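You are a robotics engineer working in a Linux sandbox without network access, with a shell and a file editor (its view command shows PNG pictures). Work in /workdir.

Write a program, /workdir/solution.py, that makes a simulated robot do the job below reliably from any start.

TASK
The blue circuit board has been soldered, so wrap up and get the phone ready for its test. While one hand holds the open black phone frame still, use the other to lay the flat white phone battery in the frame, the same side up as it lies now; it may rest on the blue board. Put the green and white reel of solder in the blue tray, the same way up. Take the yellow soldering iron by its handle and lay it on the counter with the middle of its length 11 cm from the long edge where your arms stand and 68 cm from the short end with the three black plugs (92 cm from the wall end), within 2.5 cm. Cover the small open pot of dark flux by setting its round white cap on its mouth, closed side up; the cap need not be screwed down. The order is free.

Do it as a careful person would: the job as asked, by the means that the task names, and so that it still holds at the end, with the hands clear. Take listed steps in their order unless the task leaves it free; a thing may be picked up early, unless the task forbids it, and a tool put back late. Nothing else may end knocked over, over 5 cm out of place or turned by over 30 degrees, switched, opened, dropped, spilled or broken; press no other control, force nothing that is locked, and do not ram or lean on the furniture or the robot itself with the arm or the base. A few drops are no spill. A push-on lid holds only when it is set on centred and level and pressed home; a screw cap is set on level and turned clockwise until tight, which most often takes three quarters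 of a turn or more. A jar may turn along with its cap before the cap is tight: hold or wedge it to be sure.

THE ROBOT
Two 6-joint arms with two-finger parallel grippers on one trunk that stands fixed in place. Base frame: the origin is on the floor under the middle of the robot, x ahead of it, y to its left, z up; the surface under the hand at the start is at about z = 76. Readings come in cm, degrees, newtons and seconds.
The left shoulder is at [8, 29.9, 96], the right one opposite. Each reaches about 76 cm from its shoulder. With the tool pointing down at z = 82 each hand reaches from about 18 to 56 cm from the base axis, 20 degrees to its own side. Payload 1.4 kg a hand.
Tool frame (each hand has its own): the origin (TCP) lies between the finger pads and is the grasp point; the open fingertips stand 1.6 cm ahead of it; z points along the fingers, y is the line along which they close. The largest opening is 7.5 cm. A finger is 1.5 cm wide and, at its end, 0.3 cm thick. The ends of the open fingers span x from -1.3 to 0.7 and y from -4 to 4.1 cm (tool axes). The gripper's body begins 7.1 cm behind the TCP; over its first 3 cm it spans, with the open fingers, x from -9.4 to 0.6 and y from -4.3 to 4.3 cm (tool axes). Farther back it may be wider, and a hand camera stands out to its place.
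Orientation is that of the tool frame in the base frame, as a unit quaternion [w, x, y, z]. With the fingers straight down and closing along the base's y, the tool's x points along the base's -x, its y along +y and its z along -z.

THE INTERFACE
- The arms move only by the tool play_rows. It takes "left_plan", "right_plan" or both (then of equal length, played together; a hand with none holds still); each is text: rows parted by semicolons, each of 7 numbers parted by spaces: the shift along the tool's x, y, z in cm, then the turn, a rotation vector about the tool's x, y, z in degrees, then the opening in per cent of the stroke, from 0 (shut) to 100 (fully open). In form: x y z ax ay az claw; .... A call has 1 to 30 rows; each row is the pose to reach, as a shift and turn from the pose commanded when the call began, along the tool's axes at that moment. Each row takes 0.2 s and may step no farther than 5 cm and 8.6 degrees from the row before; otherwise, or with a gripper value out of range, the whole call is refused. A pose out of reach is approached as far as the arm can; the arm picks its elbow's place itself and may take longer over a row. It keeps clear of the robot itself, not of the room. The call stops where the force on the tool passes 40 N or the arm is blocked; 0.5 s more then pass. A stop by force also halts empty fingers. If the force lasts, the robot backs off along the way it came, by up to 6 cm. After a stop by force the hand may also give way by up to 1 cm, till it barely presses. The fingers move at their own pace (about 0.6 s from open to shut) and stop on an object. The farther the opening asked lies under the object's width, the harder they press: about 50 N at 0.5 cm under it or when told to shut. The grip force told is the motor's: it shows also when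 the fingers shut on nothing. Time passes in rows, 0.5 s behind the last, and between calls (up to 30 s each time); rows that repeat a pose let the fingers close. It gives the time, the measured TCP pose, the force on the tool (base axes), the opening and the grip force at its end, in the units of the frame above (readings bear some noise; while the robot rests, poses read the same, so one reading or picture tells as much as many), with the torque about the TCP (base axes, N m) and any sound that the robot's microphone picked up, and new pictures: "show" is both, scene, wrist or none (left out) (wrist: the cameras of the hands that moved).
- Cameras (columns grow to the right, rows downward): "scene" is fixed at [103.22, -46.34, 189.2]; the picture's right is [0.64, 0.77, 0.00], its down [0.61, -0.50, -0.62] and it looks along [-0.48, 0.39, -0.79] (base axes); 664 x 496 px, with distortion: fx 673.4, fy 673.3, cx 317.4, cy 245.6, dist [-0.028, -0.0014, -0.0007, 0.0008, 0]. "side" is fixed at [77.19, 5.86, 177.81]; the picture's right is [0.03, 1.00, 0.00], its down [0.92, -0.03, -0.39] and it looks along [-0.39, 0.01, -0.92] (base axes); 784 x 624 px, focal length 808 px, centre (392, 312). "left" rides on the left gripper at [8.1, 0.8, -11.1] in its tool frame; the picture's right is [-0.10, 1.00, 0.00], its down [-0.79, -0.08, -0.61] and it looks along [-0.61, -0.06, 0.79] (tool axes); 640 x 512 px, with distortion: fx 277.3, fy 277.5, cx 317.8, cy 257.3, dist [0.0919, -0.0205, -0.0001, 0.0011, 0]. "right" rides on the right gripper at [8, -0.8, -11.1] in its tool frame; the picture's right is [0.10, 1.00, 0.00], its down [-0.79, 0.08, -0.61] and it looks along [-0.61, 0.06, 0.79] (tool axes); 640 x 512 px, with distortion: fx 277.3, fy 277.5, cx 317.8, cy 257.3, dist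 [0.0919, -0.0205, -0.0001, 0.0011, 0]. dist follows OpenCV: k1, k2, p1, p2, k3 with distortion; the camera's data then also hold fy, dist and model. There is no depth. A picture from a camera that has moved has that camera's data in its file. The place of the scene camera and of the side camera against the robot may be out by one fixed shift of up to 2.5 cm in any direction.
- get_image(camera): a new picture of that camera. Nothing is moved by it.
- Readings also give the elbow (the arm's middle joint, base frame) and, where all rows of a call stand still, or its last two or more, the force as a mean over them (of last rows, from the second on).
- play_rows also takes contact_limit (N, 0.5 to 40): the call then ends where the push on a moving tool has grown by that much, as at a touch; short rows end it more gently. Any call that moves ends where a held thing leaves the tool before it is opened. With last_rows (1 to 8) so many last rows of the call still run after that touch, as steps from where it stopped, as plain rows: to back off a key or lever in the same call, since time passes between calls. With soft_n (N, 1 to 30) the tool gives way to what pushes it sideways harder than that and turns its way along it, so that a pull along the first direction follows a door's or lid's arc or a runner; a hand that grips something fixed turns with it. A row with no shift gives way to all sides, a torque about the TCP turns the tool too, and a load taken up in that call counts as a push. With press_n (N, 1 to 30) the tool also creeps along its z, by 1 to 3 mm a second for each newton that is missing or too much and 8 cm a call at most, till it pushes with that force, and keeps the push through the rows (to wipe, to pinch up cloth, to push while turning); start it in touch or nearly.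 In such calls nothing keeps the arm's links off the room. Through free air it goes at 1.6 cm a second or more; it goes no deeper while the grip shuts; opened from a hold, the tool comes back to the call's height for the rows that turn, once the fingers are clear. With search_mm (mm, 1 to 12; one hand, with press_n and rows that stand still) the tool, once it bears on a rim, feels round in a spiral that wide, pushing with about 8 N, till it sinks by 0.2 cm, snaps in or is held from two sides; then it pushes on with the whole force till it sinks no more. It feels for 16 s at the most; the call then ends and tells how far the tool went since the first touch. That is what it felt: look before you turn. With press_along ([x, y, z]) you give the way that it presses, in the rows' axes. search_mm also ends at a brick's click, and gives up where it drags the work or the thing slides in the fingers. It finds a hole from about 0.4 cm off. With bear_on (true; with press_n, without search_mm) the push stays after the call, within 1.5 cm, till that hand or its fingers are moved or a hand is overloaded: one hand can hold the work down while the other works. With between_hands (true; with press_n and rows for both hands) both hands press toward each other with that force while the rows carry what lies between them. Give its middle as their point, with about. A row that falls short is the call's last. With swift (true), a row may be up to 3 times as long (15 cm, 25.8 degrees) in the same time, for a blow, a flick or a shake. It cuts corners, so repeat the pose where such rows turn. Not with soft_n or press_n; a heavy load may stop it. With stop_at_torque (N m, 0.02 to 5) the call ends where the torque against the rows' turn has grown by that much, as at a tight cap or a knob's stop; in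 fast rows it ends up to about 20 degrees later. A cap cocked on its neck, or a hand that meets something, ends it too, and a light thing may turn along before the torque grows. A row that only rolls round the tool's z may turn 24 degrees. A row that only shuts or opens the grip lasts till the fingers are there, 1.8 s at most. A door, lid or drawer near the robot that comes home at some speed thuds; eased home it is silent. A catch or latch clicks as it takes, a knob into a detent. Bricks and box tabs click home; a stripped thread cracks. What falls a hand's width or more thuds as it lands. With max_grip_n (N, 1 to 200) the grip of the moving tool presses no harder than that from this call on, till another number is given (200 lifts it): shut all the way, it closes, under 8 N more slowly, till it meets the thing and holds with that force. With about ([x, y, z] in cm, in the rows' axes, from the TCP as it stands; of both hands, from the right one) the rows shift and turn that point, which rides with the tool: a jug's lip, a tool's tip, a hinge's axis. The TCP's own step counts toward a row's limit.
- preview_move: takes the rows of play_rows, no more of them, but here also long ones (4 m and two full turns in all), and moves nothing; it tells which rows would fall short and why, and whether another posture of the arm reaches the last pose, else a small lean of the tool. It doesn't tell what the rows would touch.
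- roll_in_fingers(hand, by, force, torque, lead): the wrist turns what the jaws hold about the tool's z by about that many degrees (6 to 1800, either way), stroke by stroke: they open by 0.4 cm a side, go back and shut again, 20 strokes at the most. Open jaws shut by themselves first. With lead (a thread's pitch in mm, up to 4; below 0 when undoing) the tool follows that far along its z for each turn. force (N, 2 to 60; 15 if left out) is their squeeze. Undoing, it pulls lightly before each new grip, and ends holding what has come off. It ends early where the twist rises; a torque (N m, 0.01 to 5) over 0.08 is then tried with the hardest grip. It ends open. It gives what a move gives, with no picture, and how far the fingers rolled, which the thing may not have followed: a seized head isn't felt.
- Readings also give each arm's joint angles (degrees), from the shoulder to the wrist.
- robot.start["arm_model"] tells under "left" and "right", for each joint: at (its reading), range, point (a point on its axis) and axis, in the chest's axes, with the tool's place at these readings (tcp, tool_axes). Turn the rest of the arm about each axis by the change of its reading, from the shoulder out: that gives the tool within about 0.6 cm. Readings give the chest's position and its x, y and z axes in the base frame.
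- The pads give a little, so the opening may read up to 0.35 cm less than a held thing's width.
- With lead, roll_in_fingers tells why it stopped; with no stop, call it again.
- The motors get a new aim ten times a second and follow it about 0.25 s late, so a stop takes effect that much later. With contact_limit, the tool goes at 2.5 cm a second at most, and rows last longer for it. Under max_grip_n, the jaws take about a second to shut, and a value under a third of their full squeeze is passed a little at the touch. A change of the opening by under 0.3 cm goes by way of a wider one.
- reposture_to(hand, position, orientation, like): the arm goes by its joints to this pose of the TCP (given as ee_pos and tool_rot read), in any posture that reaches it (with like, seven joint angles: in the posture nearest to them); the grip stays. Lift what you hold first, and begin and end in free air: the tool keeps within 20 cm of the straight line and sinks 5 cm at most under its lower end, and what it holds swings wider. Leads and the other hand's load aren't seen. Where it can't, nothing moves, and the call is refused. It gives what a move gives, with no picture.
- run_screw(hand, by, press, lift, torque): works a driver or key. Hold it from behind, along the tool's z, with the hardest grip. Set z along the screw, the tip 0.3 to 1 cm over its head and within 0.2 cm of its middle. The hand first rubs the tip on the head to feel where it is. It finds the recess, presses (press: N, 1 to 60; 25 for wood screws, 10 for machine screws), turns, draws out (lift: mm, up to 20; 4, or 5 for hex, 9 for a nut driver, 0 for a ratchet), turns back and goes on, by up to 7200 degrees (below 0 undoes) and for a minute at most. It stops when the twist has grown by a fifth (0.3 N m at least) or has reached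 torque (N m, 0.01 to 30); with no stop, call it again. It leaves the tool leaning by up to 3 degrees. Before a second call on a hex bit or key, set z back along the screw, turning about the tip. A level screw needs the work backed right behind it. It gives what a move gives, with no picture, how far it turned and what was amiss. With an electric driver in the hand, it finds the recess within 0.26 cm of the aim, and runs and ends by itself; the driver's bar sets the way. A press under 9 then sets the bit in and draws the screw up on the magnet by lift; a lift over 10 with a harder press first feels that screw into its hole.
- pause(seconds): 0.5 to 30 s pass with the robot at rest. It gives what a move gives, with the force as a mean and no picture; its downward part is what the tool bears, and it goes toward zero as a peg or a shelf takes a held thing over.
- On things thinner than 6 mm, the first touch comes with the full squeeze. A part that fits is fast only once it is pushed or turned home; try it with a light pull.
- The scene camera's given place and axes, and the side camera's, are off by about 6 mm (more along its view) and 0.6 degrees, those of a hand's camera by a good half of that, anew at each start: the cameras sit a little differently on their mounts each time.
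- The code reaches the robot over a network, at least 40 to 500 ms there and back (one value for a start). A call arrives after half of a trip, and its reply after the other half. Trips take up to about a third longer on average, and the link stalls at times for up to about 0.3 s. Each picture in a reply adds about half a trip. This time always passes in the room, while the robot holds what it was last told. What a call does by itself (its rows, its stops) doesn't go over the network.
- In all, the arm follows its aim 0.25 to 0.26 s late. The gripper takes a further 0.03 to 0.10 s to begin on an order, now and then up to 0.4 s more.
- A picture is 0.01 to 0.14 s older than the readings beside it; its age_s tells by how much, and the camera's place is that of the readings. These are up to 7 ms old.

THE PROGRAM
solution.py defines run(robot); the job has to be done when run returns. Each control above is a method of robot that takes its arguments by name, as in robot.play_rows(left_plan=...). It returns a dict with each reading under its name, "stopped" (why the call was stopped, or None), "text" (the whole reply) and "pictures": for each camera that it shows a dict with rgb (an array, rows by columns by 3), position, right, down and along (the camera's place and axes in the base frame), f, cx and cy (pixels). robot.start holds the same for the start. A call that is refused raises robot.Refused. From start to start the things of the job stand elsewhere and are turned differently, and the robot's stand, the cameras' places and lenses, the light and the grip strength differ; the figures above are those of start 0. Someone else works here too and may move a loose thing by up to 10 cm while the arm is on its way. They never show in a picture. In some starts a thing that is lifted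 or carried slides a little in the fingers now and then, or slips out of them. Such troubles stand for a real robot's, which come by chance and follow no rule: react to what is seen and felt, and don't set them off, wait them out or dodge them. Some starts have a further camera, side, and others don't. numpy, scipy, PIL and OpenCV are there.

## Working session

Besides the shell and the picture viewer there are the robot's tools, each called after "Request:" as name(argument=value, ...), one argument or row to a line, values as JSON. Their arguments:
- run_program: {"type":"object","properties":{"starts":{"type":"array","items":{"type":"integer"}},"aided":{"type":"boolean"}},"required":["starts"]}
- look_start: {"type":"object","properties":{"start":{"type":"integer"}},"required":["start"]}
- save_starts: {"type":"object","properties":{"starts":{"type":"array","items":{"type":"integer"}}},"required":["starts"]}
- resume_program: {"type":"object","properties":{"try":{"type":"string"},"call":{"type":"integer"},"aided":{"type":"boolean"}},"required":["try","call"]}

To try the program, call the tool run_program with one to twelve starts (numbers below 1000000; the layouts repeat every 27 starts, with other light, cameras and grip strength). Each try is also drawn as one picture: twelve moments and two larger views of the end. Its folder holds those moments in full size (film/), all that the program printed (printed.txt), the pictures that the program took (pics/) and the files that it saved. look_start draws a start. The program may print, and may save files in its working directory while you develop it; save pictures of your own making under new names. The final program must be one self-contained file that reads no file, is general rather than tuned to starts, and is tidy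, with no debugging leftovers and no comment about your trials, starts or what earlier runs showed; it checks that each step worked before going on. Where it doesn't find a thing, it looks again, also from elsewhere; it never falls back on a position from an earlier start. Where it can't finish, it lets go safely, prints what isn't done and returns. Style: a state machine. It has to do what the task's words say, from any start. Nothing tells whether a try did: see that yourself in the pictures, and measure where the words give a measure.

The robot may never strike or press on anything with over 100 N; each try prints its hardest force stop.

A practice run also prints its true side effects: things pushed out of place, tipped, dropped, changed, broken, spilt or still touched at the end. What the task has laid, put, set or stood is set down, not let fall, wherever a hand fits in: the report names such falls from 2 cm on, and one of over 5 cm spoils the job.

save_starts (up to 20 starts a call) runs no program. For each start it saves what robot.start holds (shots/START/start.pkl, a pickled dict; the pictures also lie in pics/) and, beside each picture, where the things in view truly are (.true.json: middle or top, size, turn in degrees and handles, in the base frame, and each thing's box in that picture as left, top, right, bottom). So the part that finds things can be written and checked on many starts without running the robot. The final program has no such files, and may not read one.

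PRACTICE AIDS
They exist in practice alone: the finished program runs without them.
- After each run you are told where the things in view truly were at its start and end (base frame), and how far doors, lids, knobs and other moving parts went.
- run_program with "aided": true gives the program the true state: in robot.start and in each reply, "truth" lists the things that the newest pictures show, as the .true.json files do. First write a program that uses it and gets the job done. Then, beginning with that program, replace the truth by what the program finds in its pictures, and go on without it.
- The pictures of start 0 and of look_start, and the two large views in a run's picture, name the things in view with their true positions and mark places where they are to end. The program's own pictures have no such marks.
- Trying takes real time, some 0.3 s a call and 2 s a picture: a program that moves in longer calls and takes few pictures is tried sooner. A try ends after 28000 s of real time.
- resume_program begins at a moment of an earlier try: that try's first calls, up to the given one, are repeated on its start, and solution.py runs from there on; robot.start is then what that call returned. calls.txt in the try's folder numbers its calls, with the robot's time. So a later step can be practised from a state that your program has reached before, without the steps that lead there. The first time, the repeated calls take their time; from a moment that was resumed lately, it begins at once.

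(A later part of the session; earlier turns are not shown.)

Request:
run_program(
  starts=[27,28,29,30,31,32,33,34,35,36,37,38],
  aided=true,
)

```text
start 27: the program ran to its end; ended at 365 s after 249 calls; force stops 0; side effects: none; picture: runs/019_start27/film.png
truly, at the start (base frame, cm): phone frame middle [49.5, 18.5, 76.3], turned -92.0 degrees; white phone battery middle [45.3, 33.0, 76.3], turned 71.0 degrees; solder reel middle [52.3, -28.6, 77.5], turned 61.0 degrees; blue parts tray top [45.5, -12.0, 76.3], turned -90.0 degrees; yellow soldering iron middle [58.3, 10.1, 77.1], turned 121.0 degrees; repair counter top [54.0, 23.0, 76.0], turned -90.0 degrees; white flux pot cap middle [44.8, 44.0, 76.5], turned -90.0 degrees; small flux pot middle [55.6, 32.9, 78.3], turned -78.0 degrees; blue parts tray middle [45.5, -12.0, 76.8], turned -90.0 degrees; warmer key middle [63.7, -30.2, 81.6], slid to -0.0 (shut 0.0, open 0.2); steel pry rod middle [60.8, -20.5, 76.3], turned -108.0 degrees; screen warmer middle [66.2, -39.5, 79.3], turned -90.0 degrees; metal shield plate middle [55.2, -7.5, 76.5], turned -128.0 degrees; blue bench cloth middle [50.8, -56.2, 76.1], its own corners [[42.4, -48.4, 76.1], [43.1, -64.1, 76.2], [58.8, -63.8, 76.1], [58.1, -48.1, 76.2]], 100% lying open; white wall charger middle [62.0, -12.7, 77.1], turned -105.0 degrees; glass screen guard middle [56.7, -7.0, 76.1], turned -151.0 degrees
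truly, at the end (base frame, cm): phone frame middle [49.3, 19.1, 76.3], turned -86.0 degrees; white phone battery middle [49.2, 20.1, 76.7], turned -85.0 degrees; solder reel middle [47.0, -12.3, 77.9], turned 61.0 degrees; blue parts tray top [45.5, -12.0, 76.3], turned -90.0 degrees; yellow soldering iron middle [51.6, 1.4, 77.1], turned -171.0 degrees; repair counter top [54.0, 23.0, 76.0], turned -90.0 degrees; white flux pot cap middle [55.4, 32.8, 80.7], turned -70.0 degrees; small flux pot middle [55.4, 32.8, 78.3], turned -78.0 degrees; yellow cord middle [47.6, 39.9, 76.7]; burnt flux crumb middle [53.2, 33.2, 76.1], turned -90.0 degrees; green precision screwdriver middle [53.0, 43.2, 76.6], turned -25.0 degrees; blue circuit board middle [49.9, 20.6, 76.4], turned -87.0 degrees; tiny port board middle [54.5, 21.4, 76.1], turned -91.0 degrees; black speaker module middle [58.5, 26.8, 76.2], turned -77.0 degrees; cream cord middle [51.6, 52.5, 77.4]; long black lead middle [55.5, 47.5, 76.8]
truly, parts that move: warmer key slides from 0 (shut) to 2 (open) mm: -0 at the start, -0 to -0 on the way, -0 at the end

start 28: the program ran to its end; ended at 514 s after 277 calls; force stops 0; side effects: none; picture: runs/019_start28/film.png
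truly, at the start (base frame, cm): phone frame middle [44.5, 13.5, 76.3], turned -92.0 degrees; white phone battery middle [41.9, 27.9, 76.3], turned -134.0 degrees; solder reel middle [44.5, -34.3, 77.5], turned -101.0 degrees; blue parts tray top [40.5, -17.0, 76.3], turned -90.0 degrees; yellow soldering iron middle [53.3, 5.1, 77.1], turned 121.0 degrees; repair counter top [49.0, 18.0, 76.0], turned -90.0 degrees; white flux pot cap middle [39.8, 39.0, 76.5], turned -90.0 degrees; small flux pot middle [53.7, 31.0, 78.3], turned -82.0 degrees; blue circuit board middle [45.1, 14.9, 76.4], turned -94.0 degrees; blue parts tray middle [40.5, -17.0, 76.8], turned -90.0 degrees; tiny port board middle [49.3, 16.3, 76.1], turned -90.0 degrees; yellow cord middle [41.9, 34.0, 76.7]; metal shield plate middle [50.2, -12.5, 76.5], turned -128.0 degrees; black speaker module middle [53.5, 21.8, 76.2], turned -77.0 degrees; glass screen guard middle [51.7, -12.0, 76.1], turned -151.0 degrees; black back cover middle [52.4, -12.1, 76.3], turned -128.0 degrees
truly, at the end (base frame, cm): phone frame middle [44.8, 13.8, 76.3], turned -92.0 degrees; white phone battery middle [44.3, 14.7, 76.7], turned 87.0 degrees; solder reel middle [39.8, -15.7, 77.9], turned -128.0 degrees; blue parts tray top [40.5, -17.0, 76.3], turned -90.0 degrees; yellow soldering iron middle [46.1, -3.7, 77.1], turned -173.0 degrees; repair counter top [49.0, 18.0, 76.0], turned -90.0 degrees; white flux pot cap middle [53.6, 31.1, 80.7], turned -91.0 degrees; small flux pot middle [53.6, 31.1, 78.3], turned -82.0 degrees; yellow cord middle [42.5, 34.7, 76.7]; green precision screwdriver middle [48.0, 38.2, 76.6], turned -25.0 degrees; burnt flux crumb middle [48.2, 28.2, 76.1], turned -90.0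 degrees; cream cord middle [46.6, 47.5, 77.4]; long black lead middle [50.5, 42.5, 76.8]; grey adapter middle [51.8, 46.6, 78.8], turned -106.0 degrees; thin black wire middle [52.8, 38.2, 76.2]; blue parts tray middle [40.5, -17.0, 76.8], turned -90.0 degrees
truly, parts that move: warmer key slides from 0 (shut) to 2 (open) mm: -0 at the start, -0 to -0 on the way, -0 at the end
[87] carry: a move was stopped: stopped in row 8 (right hand): the held thing left the tool; the commanded pose is now the measured one

start 29: the program ran to its end; ended at 408 s after 246 calls; force stops 0; side effects: none; picture: runs/019_start29/film.png
truly, at the start (base frame, cm): phone frame middle [49.5, 13.5, 76.3], turned -92.0 degrees; white phone battery middle [47.5, 26.1, 76.3], turned 16.0 degrees; solder reel middle [46.7, -42.7, 77.5], turned -72.0 degrees; blue parts tray top [45.5, -17.0, 76.3], turned -90.0 degrees; yellow soldering iron middle [58.3, 5.1, 77.1], turned 121.0 degrees; repair counter top [54.0, 18.0, 76.0], turned -90.0 degrees; white flux pot cap middle [44.8, 39.0, 76.5], turned -90.0 degrees; small flux pot middle [57.2, 28.1, 78.3], turned 16.0 degrees; blue circuit board middle [50.1, 14.9, 76.4], turned -94.0 degrees; blue parts tray middle [45.5, -17.0, 76.8], turned -90.0 degrees; yellow cord middle [46.9, 34.0, 76.7]; tiny port board middle [54.3, 16.3, 76.1], turned -90.0 degrees; metal shield plate middle [55.2, -12.5, 76.5], turned -128.0 degrees; black speaker module middle [58.5, 21.8, 76.2], turned -77.0 degrees; glass screen guard middle [56.7, -12.0, 76.1], turned -151.0 degrees; green precision screwdriver middle [53.0, 38.2, 76.6], turned -25.0 degrees
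truly, at the end (base frame, cm): phone frame middle [49.6, 14.1, 76.3], turned -89.0 degrees; white phone battery middle [49.3, 14.8, 76.7], turned -90.0 degrees; solder reel middle [44.7, -17.2, 77.9], turned -71.0 degrees; blue parts tray top [45.5, -17.0, 76.3], turned -90.0 degrees; yellow soldering iron middle [51.4, -3.4, 77.1], turned -170.0 degrees; repair counter top [54.0, 18.0, 76.0], turned -90.0 degrees; white flux pot cap middle [56.9, 28.0, 80.7], turned -70.0 degrees; small flux pot middle [56.9, 28.0, 78.3], turned 16.0 degrees; yellow cord middle [47.6, 34.8, 76.7]; green precision screwdriver middle [53.0, 38.2, 76.6], turned -25.0 degrees; burnt flux crumb middle [53.2, 28.2, 76.1], turned -90.0 degrees; cream cord middle [51.6, 47.5, 77.4]; blue parts tray middle [45.5, -17.0, 76.8], turned -90.0 degrees; long black lead middle [55.5, 42.5, 76.8]; grey adapter middle [56.8, 46.6, 78.8], turned -106.0 degrees; black usb plug middle [45.9, 54.2, 76.3], turned 116.0 degrees
truly, parts that move: warmer key slides from 0 (shut) to 2 (open) mm: -0 at the start, -0 to -0 on the way, -0 at the end; top steel drawer slides from 0 (shut) to 465 (open) mm: 0 at the start, 0 to 0 on the way, 0 at the end
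[220] nudge: a move was stopped: stopped in row 3 (left hand): the held thing left the tool; the commanded pose is now the measured one

start 30: the program ran to its end; ended at 384 s after 252 calls; force stops 0; side effects: none; picture: runs/019_start30/film.png
truly, at the start (base frame, cm): phone frame middle [54.5, 13.5, 76.3], turned -92.0 degrees; white phone battery middle [52.2, 26.9, 76.3], turned -153.0 degrees; solder reel middle [50.0, -31.0, 77.5], turned -39.0 degrees; blue parts tray top [50.5, -17.0, 76.3], turned -90.0 degrees; yellow soldering iron middle [63.3, 5.1, 77.1], turned 121.0 degrees; repair counter top [59.0, 18.0, 76.0], turned -90.0 degrees; white flux pot cap middle [49.8, 39.0, 76.5], turned -90.0 degrees; small flux pot middle [61.3, 30.6, 78.3], turned -13.0 degrees; blue parts tray middle [50.5, -17.0, 76.8], turned -90.0 degrees; blue circuit board middle [55.1, 14.9, 76.4], turned -94.0 degrees; yellow cord middle [51.9, 34.0, 76.7]; tiny port board middle [59.3, 16.3, 76.1], turned -90.0 degrees; metal shield plate middle [60.2, -12.5, 76.5], turned -128.0 degrees; green precision screwdriver middle [58.0, 38.2, 76.6], turned -25.0 degrees; black speaker module middle [63.5, 21.8, 76.2], turned -77.0 degrees; glass screen guard middle [61.7, -12.0, 76.1], turned -151.0 degrees
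truly, at the end (base frame, cm): phone frame middle [54.9, 14.3, 76.3], turned -87.0 degrees; white phone battery middle [54.4, 14.9, 76.7], turned 90.0 degrees; solder reel middle [50.1, -17.7, 77.9], turned -39.0 degrees; blue parts tray top [50.5, -17.0, 76.3], turned -90.0 degrees; yellow soldering iron middle [56.2, -3.9, 77.1], turned -170.0 degrees; repair counter top [59.0, 18.0, 76.0], turned -90.0 degrees; white flux pot cap middle [61.3, 30.2, 80.7], turned -90.0 degrees; small flux pot middle [61.3, 30.2, 78.3], turned -13.0 degrees; yellow cord middle [52.5, 34.8, 76.7]; green precision screwdriver middle [58.0, 38.2, 76.6], turned -25.0 degrees; burnt flux crumb middle [58.2, 28.2, 76.1], turned -90.0 degrees; blue parts tray middle [50.5, -17.0, 76.8], turned -90.0 degrees; cream cord middle [56.6, 47.5, 77.4]; black usb plug middle [50.9, 54.2, 76.3], turned 116.0 degrees; long black lead middle [60.5, 42.5, 76.8]; blue circuit board middle [55.5, 15.8, 76.4], turned -91.0 degrees
truly, parts that move: warmer key slides from 0 (shut) to 2 (open) mm: -0 at the start, -0 to -0 on the way, -0 at the end

start 31: the program ran to its end; ended at 364 s after 254 calls; force stops 0; side effects: none; picture: runs/019_start31/film.png
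truly, at the start (base frame, cm): phone frame middle [54.5, 18.5, 76.3], turned -92.0 degrees; white phone battery middle [50.1, 31.8, 76.3], turned -9.0 degrees; solder reel middle [52.3, -34.1, 77.5], turned -119.0 degrees; blue parts tray top [50.5, -12.0, 76.3], turned -90.0 degrees; yellow soldering iron middle [63.3, 10.1, 77.1], turned 121.0 degrees; repair counter top [59.0, 23.0, 76.0], turned -90.0 degrees; white flux pot cap middle [49.8, 44.0, 76.5], turned -90.0 degrees; small flux pot middle [60.5, 33.5, 78.3], turned -1.0 degrees; blue parts tray middle [50.5, -12.0, 76.8], turned -90.0 degrees; blue circuit board middle [55.1, 19.9, 76.4], turned -94.0 degrees; yellow cord middle [51.8, 39.0, 76.7]; tiny port board middle [59.3, 21.3, 76.1], turned -90.0 degrees; green precision screwdriver middle [58.0, 43.2, 76.6], turned -25.0 degrees; black speaker module middle [63.5, 26.8, 76.2], turned -77.0 degrees; metal shield plate middle [60.2, -7.5, 76.5], turned -128.0 degrees; glass screen guard middle [61.7, -7.0, 76.1], turned -151.0 degrees
truly, at the end (base frame, cm): phone frame middle [54.6, 19.1, 76.3], turned -88.0 degrees; white phone battery middle [54.3, 19.9, 76.7], turned -91.0 degrees; solder reel middle [49.6, -11.2, 77.9], turned -118.0 degrees; blue parts tray top [50.5, -12.0, 76.3], turned -90.0 degrees; yellow soldering iron middle [56.3, 1.0, 77.1], turned -171.0 degrees; repair counter top [59.0, 23.0, 76.0], turned -90.0 degrees; white flux pot cap middle [60.5, 33.3, 80.7], turned -99.0 degrees; small flux pot middle [60.5, 33.3, 78.3], turned -2.0 degrees; yellow cord middle [52.5, 39.8, 76.7]; burnt flux crumb middle [58.2, 33.2, 76.1], turned -90.0 degrees; blue circuit board middle [55.3, 20.6, 76.4], turned -92.0 degrees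; green precision screwdriver middle [58.0, 43.2, 76.6], turned -25.0 degrees; tiny port board middle [59.6, 21.4, 76.1], turned -90.0 degrees; cream cord middle [56.6, 52.5, 77.4]; blue parts tray middle [50.5, -12.0, 76.8], turned -90.0 degrees; long black lead middle [60.5, 47.5, 76.8]
truly, parts that move: warmer key slides from 0 (shut) to 2 (open) mm: -0 at the start, -0 to -0 on the way, -0 at the end; top steel drawer slides from 0 (shut) to 465 (open) mm: 0 at the start, 0 to 0 on the way, 0 at the end

start 32: the program ran to its end; ended at 422 s after 250 calls; force stops 0; side effects: none; picture: runs/019_start32/film.png
truly, at the start (base frame, cm): phone frame middle [49.5, 18.5, 76.3], turned -92.0 degrees; white phone battery middle [45.3, 33.1, 76.3], turned 168.0 degrees; solder reel middle [51.7, -26.3, 77.5], turned -91.0 degrees; blue parts tray top [45.5, -12.0, 76.3], turned -90.0 degrees; yellow soldering iron middle [58.3, 10.1, 77.1], turned 121.0 degrees; repair counter top [54.0, 23.0, 76.0], turned -90.0 degrees; white flux pot cap middle [44.8, 44.0, 76.5], turned -90.0 degrees; small flux pot middle [50.6, 35.4, 78.3], turned -8.0 degrees; yellow cord middle [46.9, 39.0, 76.7]; blue circuit board middle [50.1, 19.9, 76.4], turned -94.0 degrees; blue parts tray middle [45.5, -12.0, 76.8], turned -90.0 degrees; tiny port board middle [54.3, 21.3, 76.1], turned -90.0 degrees; green precision screwdriver middle [53.0, 43.2, 76.6], turned -25.0 degrees; black speaker module middle [58.5, 26.8, 76.2], turned -77.0 degrees; green charging board middle [60.2, 28.7, 76.1], turned -58.0 degrees; metal shield plate middle [55.2, -7.5, 76.5], turned -128.0 degrees
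truly, at the end (base frame, cm): phone frame middle [49.8, 19.3, 76.3], turned -88.0 degrees; white phone battery middle [49.5, 20.0, 76.7], turned 91.0 degrees; solder reel middle [44.8, -11.7, 77.9], turned -90.0 degrees; blue parts tray top [45.5, -12.0, 76.3], turned -90.0 degrees; yellow soldering iron middle [51.7, 1.3, 77.1], turned -171.0 degrees; repair counter top [54.0, 23.0, 76.0], turned -90.0 degrees; white flux pot cap middle [50.6, 35.2, 80.7], turned -100.0 degrees; small flux pot middle [50.6, 35.2, 78.3], turned -7.0 degrees; yellow cord middle [47.6, 39.8, 76.7]; burnt flux crumb middle [53.2, 33.2, 76.1], turned -90.0 degrees; green precision screwdriver middle [53.0, 43.2, 76.6], turned -25.0 degrees; blue circuit board middle [50.6, 20.8, 76.4], turned -90.0 degrees; tiny port board middle [54.7, 21.4, 76.1], turned -90.0 degrees; black speaker module middle [58.5, 26.8, 76.2], turned -77.0 degrees; long black lead middle [55.5, 47.5, 76.8]; thin black wire middle [57.8, 43.2, 76.2]
truly, parts that move: warmer key slides from 0 (shut) to 2 (open) mm: -0 at the start, -0 to -0 on the way, -0 at the end

start 33: the program ran to its end; ended at 448 s after 248 calls; force stops 0; side effects: none; picture: runs/019_start33/film.png
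truly, at the start (base frame, cm): phone frame middle [44.5, 13.5, 76.3], turned -92.0 degrees; white phone battery middle [43.4, 27.0, 76.3], turned -10.0 degrees; solder reel middle [46.2, -42.9, 77.5], turned 107.0 degrees; blue parts tray top [40.5, -17.0, 76.3], turned -90.0 degrees; yellow soldering iron middle [53.3, 5.1, 77.1], turned 121.0 degrees; repair counter top [49.0, 18.0, 76.0], turned -90.0 degrees; white flux pot cap middle [39.8, 39.0, 76.5], turned -90.0 degrees; small flux pot middle [54.3, 30.8, 78.3], turned -11.0 degrees; blue parts tray middle [40.5, -17.0, 76.8], turned -90.0 degrees; blue circuit board middle [45.1, 14.9, 76.4], turned -94.0 degrees; yellow cord middle [41.9, 34.0, 76.7]; tiny port board middle [49.3, 16.3, 76.1], turned -90.0 degrees; metal shield plate middle [50.2, -12.5, 76.5], turned -128.0 degrees; glass screen guard middle [51.7, -12.0, 76.1], turned -151.0 degrees; black back cover middle [52.4, -12.1, 76.3], turned -128.0 degrees; black speaker module middle [53.5, 21.8, 76.2], turned -77.0 degrees
truly, at the end (base frame, cm): phone frame middle [45.1, 14.4, 76.3], turned -89.0 degrees; white phone battery middle [44.6, 14.6, 76.7], turned -87.0 degrees; solder reel middle [42.0, -16.6, 77.9], turned 96.0 degrees; blue parts tray top [40.5, -17.0, 76.3], turned -90.0 degrees; yellow soldering iron middle [45.9, -3.6, 77.1], turned -173.0 degrees; repair counter top [49.0, 18.0, 76.0], turned -90.0 degrees; white flux pot cap middle [54.3, 30.4, 80.7], turned -69.0 degrees; small flux pot middle [54.3, 30.4, 78.3], turned -10.0 degrees; yellow cord middle [42.5, 34.7, 76.7]; green precision screwdriver middle [48.0, 38.2, 76.6], turned -25.0 degrees; burnt flux crumb middle [48.2, 28.2, 76.1], turned -90.0 degrees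; cream cord middle [46.6, 47.5, 77.4]; long black lead middle [50.5, 42.5, 76.8]; grey adapter middle [51.8, 46.6, 78.8], turned -106.0 degrees; thin black wire middle [52.8, 38.2, 76.2]; blue parts tray middle [40.5, -17.0, 76.8], turned -90.0 degrees
truly, parts that move: warmer key slides from 0 (shut) to 2 (open) mm: -0 at the start, -0 to -0 on the way, -0 at the end; top steel drawer slides from 0 (shut) to 465 (open) mm: 0 at the start, 0 to 0 on the way, 0 at the end

start 34: the program ran to its end; ended at 514 s after 314 calls; force stops 0; side effects: flux pot tipped; flux pot was pushed out of place; flux pot/cap was dropped, not set down; picture: runs/019_start34/film.png
truly, at the start (base frame, cm): phone frame middle [49.5, 18.4, 76.3], turned -92.0 degrees; white phone battery middle [47.4, 27.9, 76.6], turned 169.0 degrees; solder reel middle [49.1, -25.1, 77.5], turned 83.0 degrees; blue parts tray top [45.5, -12.0, 76.3], turned -90.0 degrees; yellow soldering iron middle [58.3, 10.1, 77.1], turned 121.0 degrees; repair counter top [54.0, 23.0, 76.0], turned -90.0 degrees; white flux pot cap middle [44.8, 44.0, 76.5], turned -90.0 degrees; small flux pot middle [55.1, 37.0, 78.3], turned 73.0 degrees; blue circuit board middle [50.1, 19.9, 76.4], turned -94.0 degrees; blue parts tray middle [45.5, -12.0, 76.8], turned -90.0 degrees; yellow cord middle [46.9, 39.0, 76.7]; tiny port board middle [54.3, 21.3, 76.1], turned -90.0 degrees; black speaker module middle [58.5, 26.8, 76.2], turned -77.0 degrees; metal shield plate middle [55.2, -7.5, 76.5], turned -128.0 degrees; green precision screwdriver middle [53.0, 43.2, 76.6], turned -25.0 degrees; green charging board middle [60.2, 28.7, 76.1], turned -58.0 degrees
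truly, at the end (base frame, cm): phone frame middle [49.7, 19.5, 76.3], turned -89.0 degrees; white phone battery middle [49.3, 19.9, 76.7], turned 90.0 degrees; solder reel middle [47.3, -12.1, 77.9], turned 83.0 degrees; blue parts tray top [45.5, -12.0, 76.3], turned -90.0 degrees; yellow soldering iron middle [51.4, 1.4, 77.1], turned -170.0 degrees; repair counter top [54.0, 23.0, 76.0], turned -90.0 degrees; white flux pot cap middle [60.6, 38.9, 78.1], turned -58.0 degrees; small flux pot middle [58.6, 37.7, 77.8], turned 119.0 degrees; yellow cord middle [47.5, 39.9, 76.7]; burnt flux crumb middle [53.2, 33.2, 76.1], turned -90.0 degrees; green precision screwdriver middle [53.0, 43.2, 76.6], turned -25.0 degrees; blue circuit board middle [50.3, 20.8, 76.4], turned -92.0 degrees; tiny port board middle [54.7, 21.4, 76.1], turned -92.0 degrees; black speaker module middle [58.5, 26.8, 76.2], turned -77.0 degrees; long black lead middle [55.5, 47.5, 76.8]; cream cord middle [51.6, 52.5, 77.4]
truly, parts that move: warmer key slides from 0 (shut) to 2 (open) mm: -0 at the start, -0 to -0 on the way, -0 at the end
[224] nudge: a move was stopped: stopped in row 3 (left hand): the held thing left the tool; the commanded pose is now the measured one
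[314] Not done: cover the flux pot with its cap

start 35: the program ran to its end; ended at 570 s after 287 calls; force stops 0; side effects: none; picture: runs/019_start35/film.png
truly, at the start (base frame, cm): phone frame middle [54.5, 18.5, 76.3], turned -92.0 degrees; white phone battery middle [49.8, 31.1, 76.5], turned 7.0 degrees; solder reel middle [56.8, -39.0, 77.5], turned 167.0 degrees; blue parts tray top [50.5, -12.0, 76.3], turned -90.0 degrees; yellow soldering iron middle [63.3, 10.1, 77.1], turned 121.0 degrees; repair counter top [59.0, 23.0, 76.0], turned -90.0 degrees; white flux pot cap middle [49.8, 44.0, 76.5], turned -90.0 degrees; small flux pot middle [61.0, 35.2, 78.3], turned 84.0 degrees; blue parts tray middle [50.5, -12.0, 76.8], turned -90.0 degrees; warmer key middle [68.7, -30.2, 81.6], slid to -0.0 (shut 0.0, open 0.2); steel pry rod middle [65.8, -20.5, 76.3], turned -108.0 degrees; metal shield plate middle [60.2, -7.5, 76.5], turned -128.0 degrees; blue bench cloth middle [55.8, -56.2, 76.1], its own corners [[47.4, -48.4, 76.1], [48.1, -64.1, 76.2], [63.8, -63.8, 76.1], [63.1, -48.1, 76.2]], 100% lying open; screen warmer middle [71.2, -39.5, 79.3], turned -90.0 degrees; glass screen guard middle [61.7, -7.0, 76.1], turned -151.0 degrees; blue circuit board middle [55.1, 19.9, 76.4], turned -94.0 degrees
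truly, at the end (base frame, cm): phone frame middle [54.5, 18.8, 76.3], turned -89.0 degrees; white phone battery middle [54.8, 19.7, 76.7], turned -90.0 degrees; solder reel middle [50.6, -10.2, 77.9], turned -173.0 degrees; blue parts tray top [50.5, -12.0, 76.3], turned -90.0 degrees; yellow soldering iron middle [56.3, 1.3, 77.1], turned -168.0 degrees; repair counter top [59.0, 23.0, 76.0], turned -90.0 degrees; white flux pot cap middle [61.0, 35.1, 80.7], turned -74.0 degrees; small flux pot middle [61.0, 35.1, 78.3], turned 84.0 degrees; yellow cord middle [52.5, 39.9, 76.7]; burnt flux crumb middle [58.2, 33.2, 76.1], turned -90.0 degrees; green precision screwdriver middle [58.0, 43.2, 76.6], turned -25.0 degrees; blue circuit board middle [55.5, 20.2, 76.4], turned -91.0 degrees; tiny port board middle [59.5, 21.4, 76.1], turned -91.0 degrees; cream cord middle [56.6, 52.5, 77.4]; blue parts tray middle [50.5, -12.0, 76.8], turned -90.0 degrees; long black lead middle [60.5, 47.5, 76.8]
truly, parts that move: warmer key slides from 0 (shut) to 2 (open) mm: -0 at the start, -0 to -0 on the way, -0 at the end; top steel drawer slides from 0 (shut) to 465 (open) mm: 0 at the start, 0 to 0 on the way, 0 at the end

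start 36: the program ran to its end; ended at 403 s after 251 calls; force stops 0; side effects: none; picture: runs/019_start36/film.png
truly, at the start (base frame, cm): phone frame middle [49.5, 13.5, 76.3], turned -92.0 degrees; white phone battery middle [44.6, 26.5, 76.5], turned 61.0 degrees; solder reel middle [50.4, -34.0, 77.5], turned 7.0 degrees; blue parts tray top [45.5, -17.0, 76.3], turned -90.0 degrees; yellow soldering iron middle [58.3, 5.1, 77.1], turned 121.0 degrees; repair counter top [54.0, 18.0, 76.0], turned -90.0 degrees; white flux pot cap middle [44.8, 39.0, 76.5], turned -90.0 degrees; small flux pot middle [58.4, 31.6, 78.3], turned -102.0 degrees; blue circuit board middle [50.1, 14.9, 76.4], turned -94.0 degrees; blue parts tray middle [45.5, -17.0, 76.8], turned -90.0 degrees; yellow cord middle [46.9, 33.9, 76.7]; tiny port board middle [54.3, 16.3, 76.1], turned -90.0 degrees; metal shield plate middle [55.2, -12.5, 76.5], turned -128.0 degrees; black speaker module middle [58.5, 21.8, 76.2], turned -77.0 degrees; glass screen guard middle [56.7, -12.0, 76.1], turned -151.0 degrees; black back cover middle [57.4, -12.1, 76.3], turned -128.0 degrees
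truly, at the end (base frame, cm): phone frame middle [50.0, 14.3, 76.3], turned -90.0 degrees; white phone battery middle [49.7, 14.9, 76.7], turned -93.0 degrees; solder reel middle [46.1, -18.1, 77.9], turned 8.0 degrees; blue parts tray top [45.5, -17.0, 76.3], turned -90.0 degrees; yellow soldering iron middle [50.9, -3.4, 77.1], turned -173.0 degrees; repair counter top [54.0, 18.0, 76.0], turned -90.0 degrees; white flux pot cap middle [58.6, 31.4, 80.7], turned -110.0 degrees; small flux pot middle [58.6, 31.4, 78.3], turned -102.0 degrees; yellow cord middle [47.4, 34.7, 76.7]; green precision screwdriver middle [53.0, 38.2, 76.6], turned -25.0 degrees; burnt flux crumb middle [53.2, 28.2, 76.1], turned -90.0 degrees; cream cord middle [51.6, 47.5, 77.4]; blue parts tray middle [45.5, -17.0, 76.8], turned -90.0 degrees; long black lead middle [55.5, 42.5, 76.8]; grey adapter middle [56.8, 46.6, 78.8], turned -106.0 degrees; thin black wire middle [57.8, 38.2, 76.2]
truly, parts that move: warmer key slides from 0 (shut) to 2 (open) mm: -0 at the start, -0 to -0 on the way, -0 at the end

start 37: the program ran to its end; ended at 412 s after 275 calls; force stops 0; side effects: none; picture: runs/019_start37/film.png
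truly, at the start (base frame, cm): phone frame middle [54.5, 13.5, 76.3], turned -92.0 degrees; white phone battery middle [50.2, 27.2, 76.5], turned 53.0 degrees; solder reel middle [58.3, -43.2, 77.5], turned -157.0 degrees; blue parts tray top [50.5, -17.0, 76.3], turned -90.0 degrees; yellow soldering iron middle [63.3, 5.1, 77.1], turned 121.0 degrees; repair counter top [59.0, 18.0, 76.0], turned -90.0 degrees; white flux pot cap middle [49.8, 39.0, 76.5], turned -90.0 degrees; small flux pot middle [63.6, 28.8, 78.3], turned 115.0 degrees; blue parts tray middle [50.5, -17.0, 76.8], turned -90.0 degrees; blue circuit board middle [55.1, 14.9, 76.4], turned -94.0 degrees; yellow cord middle [51.9, 34.0, 76.7]; tiny port board middle [59.3, 16.3, 76.1], turned -90.0 degrees; metal shield plate middle [60.2, -12.5, 76.5], turned -128.0 degrees; black speaker module middle [63.5, 21.8, 76.2], turned -77.0 degrees; green precision screwdriver middle [58.0, 38.2, 76.6], turned -25.0 degrees; glass screen guard middle [61.7, -12.0, 76.1], turned -151.0 degrees
truly, at the end (base frame, cm): phone frame middle [55.0, 14.2, 76.3], turned -90.0 degrees; white phone battery middle [54.9, 15.1, 76.7], turned -91.0 degrees; solder reel middle [50.4, -15.5, 77.9], turned -156.0 degrees; blue parts tray top [50.5, -17.0, 76.3], turned -90.0 degrees; yellow soldering iron middle [56.1, -3.7, 77.1], turned -176.0 degrees; repair counter top [59.0, 18.0, 76.0], turned -90.0 degrees; white flux pot cap middle [63.9, 28.7, 80.7], turned -74.0 degrees; small flux pot middle [63.9, 28.7, 78.3], turned 114.0 degrees; yellow cord middle [52.4, 34.6, 76.7]; green precision screwdriver middle [58.0, 38.2, 76.6], turned -25.0 degrees; blue parts tray middle [50.5, -17.0, 76.8], turned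 -90.0 degrees; burnt flux crumb middle [58.2, 28.2, 76.1], turned -90.0 degrees; cream cord middle [56.6, 47.5, 77.4]; black usb plug middle [50.9, 54.2, 76.3], turned 116.0 degrees; long black lead middle [60.5, 42.5, 76.8]; grey adapter middle [61.8, 46.6, 78.8], turned -106.0 degrees
truly, parts that move: warmer key slides from 0 (shut) to 2 (open) mm: -0 at the start, -0 to -0 on the way, -0 at the end; top steel drawer slides from 0 (shut) to 465 (open) mm: 0 at the start, 0 to 0 on the way, 0 at the end

start 38: the program ran to its end; ended at 512 s after 287 calls; force stops 0; side effects: none; picture: runs/019_start38/film.png
truly, at the start (base frame, cm): phone frame middle [54.5, 13.5, 76.3], turned -92.0 degrees; white phone battery middle [52.1, 28.0, 76.3], turned -166.0 degrees; solder reel middle [59.9, -42.1, 77.5], turned 33.0 degrees; blue parts tray top [50.5, -17.0, 76.3], turned -90.0 degrees; yellow soldering iron middle [63.3, 5.1, 77.1], turned 121.0 degrees; repair counter top [59.0, 18.0, 76.0], turned -90.0 degrees; white flux pot cap middle [49.8, 39.0, 76.5], turned -90.0 degrees; small flux pot middle [61.6, 28.2, 78.3], turned 33.0 degrees; blue parts tray middle [50.5, -17.0, 76.8], turned -90.0 degrees; blue circuit board middle [55.1, 14.9, 76.4], turned -94.0 degrees; yellow cord middle [51.9, 34.0, 76.7]; tiny port board middle [59.3, 16.3, 76.1], turned -90.0 degrees; metal shield plate middle [60.2, -12.5, 76.5], turned -128.0 degrees; glass screen guard middle [61.7, -12.0, 76.1], turned -151.0 degrees; black speaker module middle [63.5, 21.8, 76.2], turned -77.0 degrees; black back cover middle [62.4, -12.1, 76.3], turned -128.0 degrees
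truly, at the end (base frame, cm): phone frame middle [54.6, 13.4, 76.3], turned -91.0 degrees; white phone battery middle [52.1, 28.0, 76.3], turned -166.0 degrees; solder reel middle [51.6, -17.9, 77.9], turned 35.0 degrees; blue parts tray top [50.5, -17.0, 76.3], turned -90.0 degrees; yellow soldering iron middle [56.7, -2.9, 77.1], turned -175.0 degrees; repair counter top [59.0, 18.0, 76.0], turned -90.0 degrees; white flux pot cap middle [61.8, 27.8, 80.7], turned -100.0 degrees; small flux pot middle [61.8, 27.8, 78.3], turned 31.0 degrees; yellow cord middle [52.6, 34.8, 76.7]; blue parts tray middle [50.5, -17.0, 76.8], turned -90.0 degrees; green precision screwdriver middle [58.0, 38.2, 76.6], turned -25.0 degrees; cream cord middle [56.6, 47.5, 77.4]; black usb plug middle [50.9, 54.2, 76.3], turned 116.0 degrees; long black lead middle [60.5, 42.5, 76.8]; grey adapter middle [61.8, 46.6, 78.8], turned -106.0 degrees; blue circuit board middle [55.2, 14.9, 76.4], turned -94.0 degrees
truly, parts that move: warmer key slides from 0 (shut) to 2 (open) mm: -0 at the start, -0 to -0 on the way, -0 at the end; top steel drawer slides from 0 (shut) to 465 (open) mm: 0 at the start, 0 to 0 on the way, 0 at the end
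[287] Not done: lay the battery in the phone frame while the other hand holds it
```

```bash
cd /workdir && grep -v "lower\|rise" runs/019_start34/trace.txt | awk -F'[][]' '$2>=185' | cut -c1-200 | head -60; echo; grep -v "lower\|rise\|errors" runs/019_start38/trace.txt | cut -c1-160 | head -70
```

```text
[185]    find pot 0.70 [55.57 37.17 76.19] -0.00
[189]    find cap 0.84 [45.33 44.18 76.04] -0.01
[189] approach cap
[189]    plan 0.57 heading 30.00 30.00 lean 28.00 roll [0. 0.] width 3.45 offset 0.00 goal [55.57 37.17 80.39] -0.01
[192]    here 0.79 0.79
[192]    confirm cap 0.79 [0.09 0.02] 0
[192] grasp cap
[203]    height -0.06
[205]    gap 3.40
[205] lift cap
[211] carry cap
[213]    here 0.58 0.58
[213]    confirm pot 0.58 [ 0.1  -0.05] 0
[213] cover cap
[220]    height 0.41 [-0.16  0.12 -0.37]
[221] nudge cap
[223]    nudge [0.33 0.1  0.27]
[224] !! nudge: a move was stopped: stopped in row 3 (left hand): the held thing left the tool; the commanded pose is now the measured one
[224] recover cap
[228] choose cap
[229] locate cap
[233]    find pot 0.07 [55.02 38.22 75.93] -0.00
[233]    find lid 0.42 [55.55 36.84 80.34] 3.81 [-0.02  0.06]
[233]    find pot 0.11 [49.46 48.65 76.02] 0.00
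[233] survey cap
[251]    find pot 0.09 [54.79 39.12 76.06] 0.00
[251]    find pot 0.08 [46.73  3.57 76.  ] -0.00
[251]    find cap 0.18 [66.53 35.72 76.06] 0.08
[251]    find cap 0.18 [66.53 35.72 76.06] 0.08
[251] choose cap
[252] locate cap
[256]    find pot 0.06 [55.05 38.5  75.96] -0.00
[256]    find lid 0.42 [55.36 36.82 80.42] 6.37 [-0.    0.11]
[256]    find pot 0.17 [66.19 32.26 76.  ] -0.00
[256] survey cap
[274]    find pot 0.08 [47.13  3.25 76.02] -0.00
[274]    find pot 0.09 [53.44 58.34 75.99] -0.00
[274]    find cap 0.18 [65.94  2.07 76.18] 0.07
[274]    find cap 0.18 [65.94  2.07 76.18] 0.07
[274] choose cap
[275] locate cap
[279]    find pot 0.05 [54.97 38.54 75.96] 0.00
[279]    find lid 0.42 [55.5  37.34 80.59] 17.69 [-0.04  0.3 ]
[279]    find pot 0.13 [60.62 40.82 76.06] 0.00
[279] survey cap
[297]    find pot 0.07 [67.1  33.33 75.92] -0.00
[297]    find pot 0.10 [45.06 55.2  75.99] -0.00
[297]    find cap 0.19 [66.31  2.05 76.16] 0.03
[297]    find cap 0.19 [66.31  2.05 76.16] 0.03
[297] choose cap
[297] review cap
[297] choose cap
[298] locate iron
[302]    find iron 0.89 [51.43  1.25 76.  ] -170.83
[302] choose iron
[303] locate reel
[307]    find tray 0.83 [ 46.19 -11.33  76.  ] -0.36
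[307]    find reel 0.76 [ 46.39 -11.41  76.61] -0.00
[307] choose reel
[308] locate battery

[0] survey 
[18]    edge 0.62 0.75 -0.22 0.28
[18]    corner [58.11 -5.25 76.  ]
[18]    find iron 0.69 [65.33  4.27 76.  ] 120.60
[18]    find tray 0.85 [ 52.93 -17.67  76.  ] -0.36
[18]    find reel 0.69 [ 61.57 -42.06  75.88] 0.02
[18]    find frame 0.35 [56.95 12.48 75.89] 87.76
[18]    find battery 0.24 [54.65 27.11 75.97] 13.21
[18]    find pot 0.75 [64.24 27.17 76.05] 0.00
[18]    find cap 0.59 [52.5  38.24 75.97] -0.00
[18] choose 
[19] locate iron
[23]    find iron 0.86 [65.54  4.3  76.  ] 120.09
[23] approach iron
[23]    plan 6.13 heading -49.90 10.11 lean 38.00 roll [ 12.54 -11.1 ] width 2.00 offset -0.00 goal [58.11 -4.7  76.1 ] -179.85
[26]    here 0.91 0.91
[26]    confirm iron 0.91 [ 1.07 -1.33] 1.15
[26] grasp iron
[35]    height -0.04
[37]    gap 2.17
[37] lift iron
[43] carry iron
[45] set_down iron
[55]    height 0.57
[63] locate iron
[67]    find iron 0.84 [58.44 -4.01 76.  ] -176.94
[67] choose iron
[68] locate reel
[72]    find tray 0.83 [ 52.86 -17.74  76.  ] -0.36
[76]    find reel 0.73 [ 61.43 -41.86  76.12] -0.00
[76] approach reel
[76]    plan 0.14 heading 0.00 0.00 lean 28.00 roll [0. 0.] width 5.40 offset -0.00 goal [ 52.86 -17.74  76.4 ] 31.22
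[79]    here 0.82 0.82
[79]    confirm reel 0.82 [-0.3  -0.13] 0
[79] grasp reel
[87]    height 0.19
[89]    gap 5.12
[89] lift reel
[95] carry reel
[97]    tray 0.99
[97] set_down reel
[107]    height 0.06
[113] locate reel
[117]    find tray 0.74 [ 52.92 -17.68  76.  ] -1.09
[117]    find reel 0.64 [ 53.08 -17.59  76.53] 0.00
[117] choose reel
[118] locate battery
[122]    find frame 0.38 [56.94 12.55 76.01] 88.10
[126]    find battery 0.17 [46.54 36.64 75.96] -89.78
[130]    find battery 0.10 [38.47 31.02 75.93] -32.08
[130] survey battery
[148]    find frame 0.30 [56.88 12.52 75.92] 88.02
[148]    find battery 0.20 [54.56 27.14 76.04] 13.60
[148]    find pot 0.45 [64.12 27.22 76.09] 0.00
[148]    find cap 0.46 [52.4  38.22 76.09] -0.01
[148] choose battery
[149] locate battery
[153]    find frame 0.33 [56.91 12.5  76.07] 88.10
[157]    find battery 0.16 [46.5  36.48 76.03] -89.48
[161]    find battery 0.09 [38.13 33.54 76.1 ] -33.48
[161] survey battery
[179]    find frame 0.28 [56.99 12.49 75.77] 88.28
[179]    find battery 0.15 [54.6  27.16 75.96] 12.99
[179]    find pot 0.57 [64.22 27.17 76.03] 0.00
[179]    find cap 0.54 [52.43 38.22 76.08] 0.02
[179] choose battery
[180] locate battery
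[184]    find frame 0.34 [56.82 12.55 76.03] 88.11
[188]    find battery 0.17 [46.55 34.2  75.89] -89.16
[192]    find battery 0.10 [38.38 30.75 76.12] -90.80
```

```bash
cd /workdir && cat dev/rd.py dev/pics.py; cat dev/cq.py | head -30
```

```text
# usage: rd.py run lo hi  -> readings per call
import sys,pickle,numpy as np
np.set_printoptions(precision=2,suppress=True,linewidth=220)
L=pickle.load(open(sys.argv[1]+'/log.pkl','rb'))
for i in range(int(sys.argv[2]),int(sys.argv[3])+1):
    n,k,o=L[i]
    if 'left_ee_pos' not in o: continue
    print(i,'t%.1f'%o['time'],' '.join(s[0].upper()+' '+str(np.array(o[s+'_ee_pos']))+' F'+str(np.round(o[s+'_wrist_force']))+' g%.2f'%o[s+'_finger_gap'] for s in('left','right')),'|',' '.join(s[0]+':'+k[s+'_plan'].split(';')[-1] for s in('left','right') if s+'_plan' in k))
    if len(sys.argv)>4: print('     ',o['text'][:int(sys.argv[4])].replace('\n',' '))
# usage: pics.py run [call indices...]  -> lists picture calls, or makes a montage dev/m.png
import sys; sys.path.insert(0,'/workdir/dev')
from off import *
L=load(sys.argv[1])
if len(sys.argv)==2:
    print(' '.join('%d%s'%(i,''.join(c[0] for c in o['pictures'])) for i,(n,k,o) in enumerate(L) if o['pictures']))
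else:
    ims=[];lab=[]
    for a in sys.argv[2:]:
        i=int(a.rstrip('lrs'))
        for c,p in L[i][2]['pictures'].items():
            if a[-1].isdigit() or a[-1]==c[0]: ims.append(p['rgb'][...,::-1]);lab.append('%d %s'%(i,c))
    cols=min(len(ims),2 if len(ims)<=4 else 3 if len(ims)<=9 else 4)
    mont(ims,cols,'/workdir/dev/m.png',{1:1.5,2:1,3:0.75,4:0.6}[cols],lab)
# cap trace: truth against the pot per call from cover on
import sys; sys.path.insert(0,'/workdir/dev')
from cp import *
full=sys.argv[1]=='-f'
for run in sys.argv[1+full:]:
    L,arms,view,goto=replay(run);a=arms['left']
    s=calls(run,'_?cover(?:_once)? cap')[0];n=nums(run,'nudge');tp=np.array(tr(L,s,'pot')['centre']);goto(s);h=np.radians(heading(a.tool));R=np.array([[np.cos(h),np.sin(h),0],[-np.sin(h),np.cos(h),0],[0,0,1]])
    line=run[5:]+' ';g=0
    for i in range(s,min(len(L),s+(30 if full else 22))):
        goto(i);c,p=tr(L,i,'cap'),tr(L,i,'pot');cc=np.array(c['centre']);pp=np.array(p['centre'])
        txt=f"[{i} g{a.gap:.1f} cap{(R@(cc-np.r_[pp[:2],80.7])).round(1)+0} t{c['tilt']} pot{(R@(pp-tp))[:2].round(1)+0} t{p['tilt']}]"
        if full: print(txt,a.tool[:3,3])
        elif i>s and abs(a.gap-g)>0.3:
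            line+=(last if g<3.5 else '')+txt
        last=txt;g=a.gap
    print(line.replace('  ',' ').replace('[ ','['))
```

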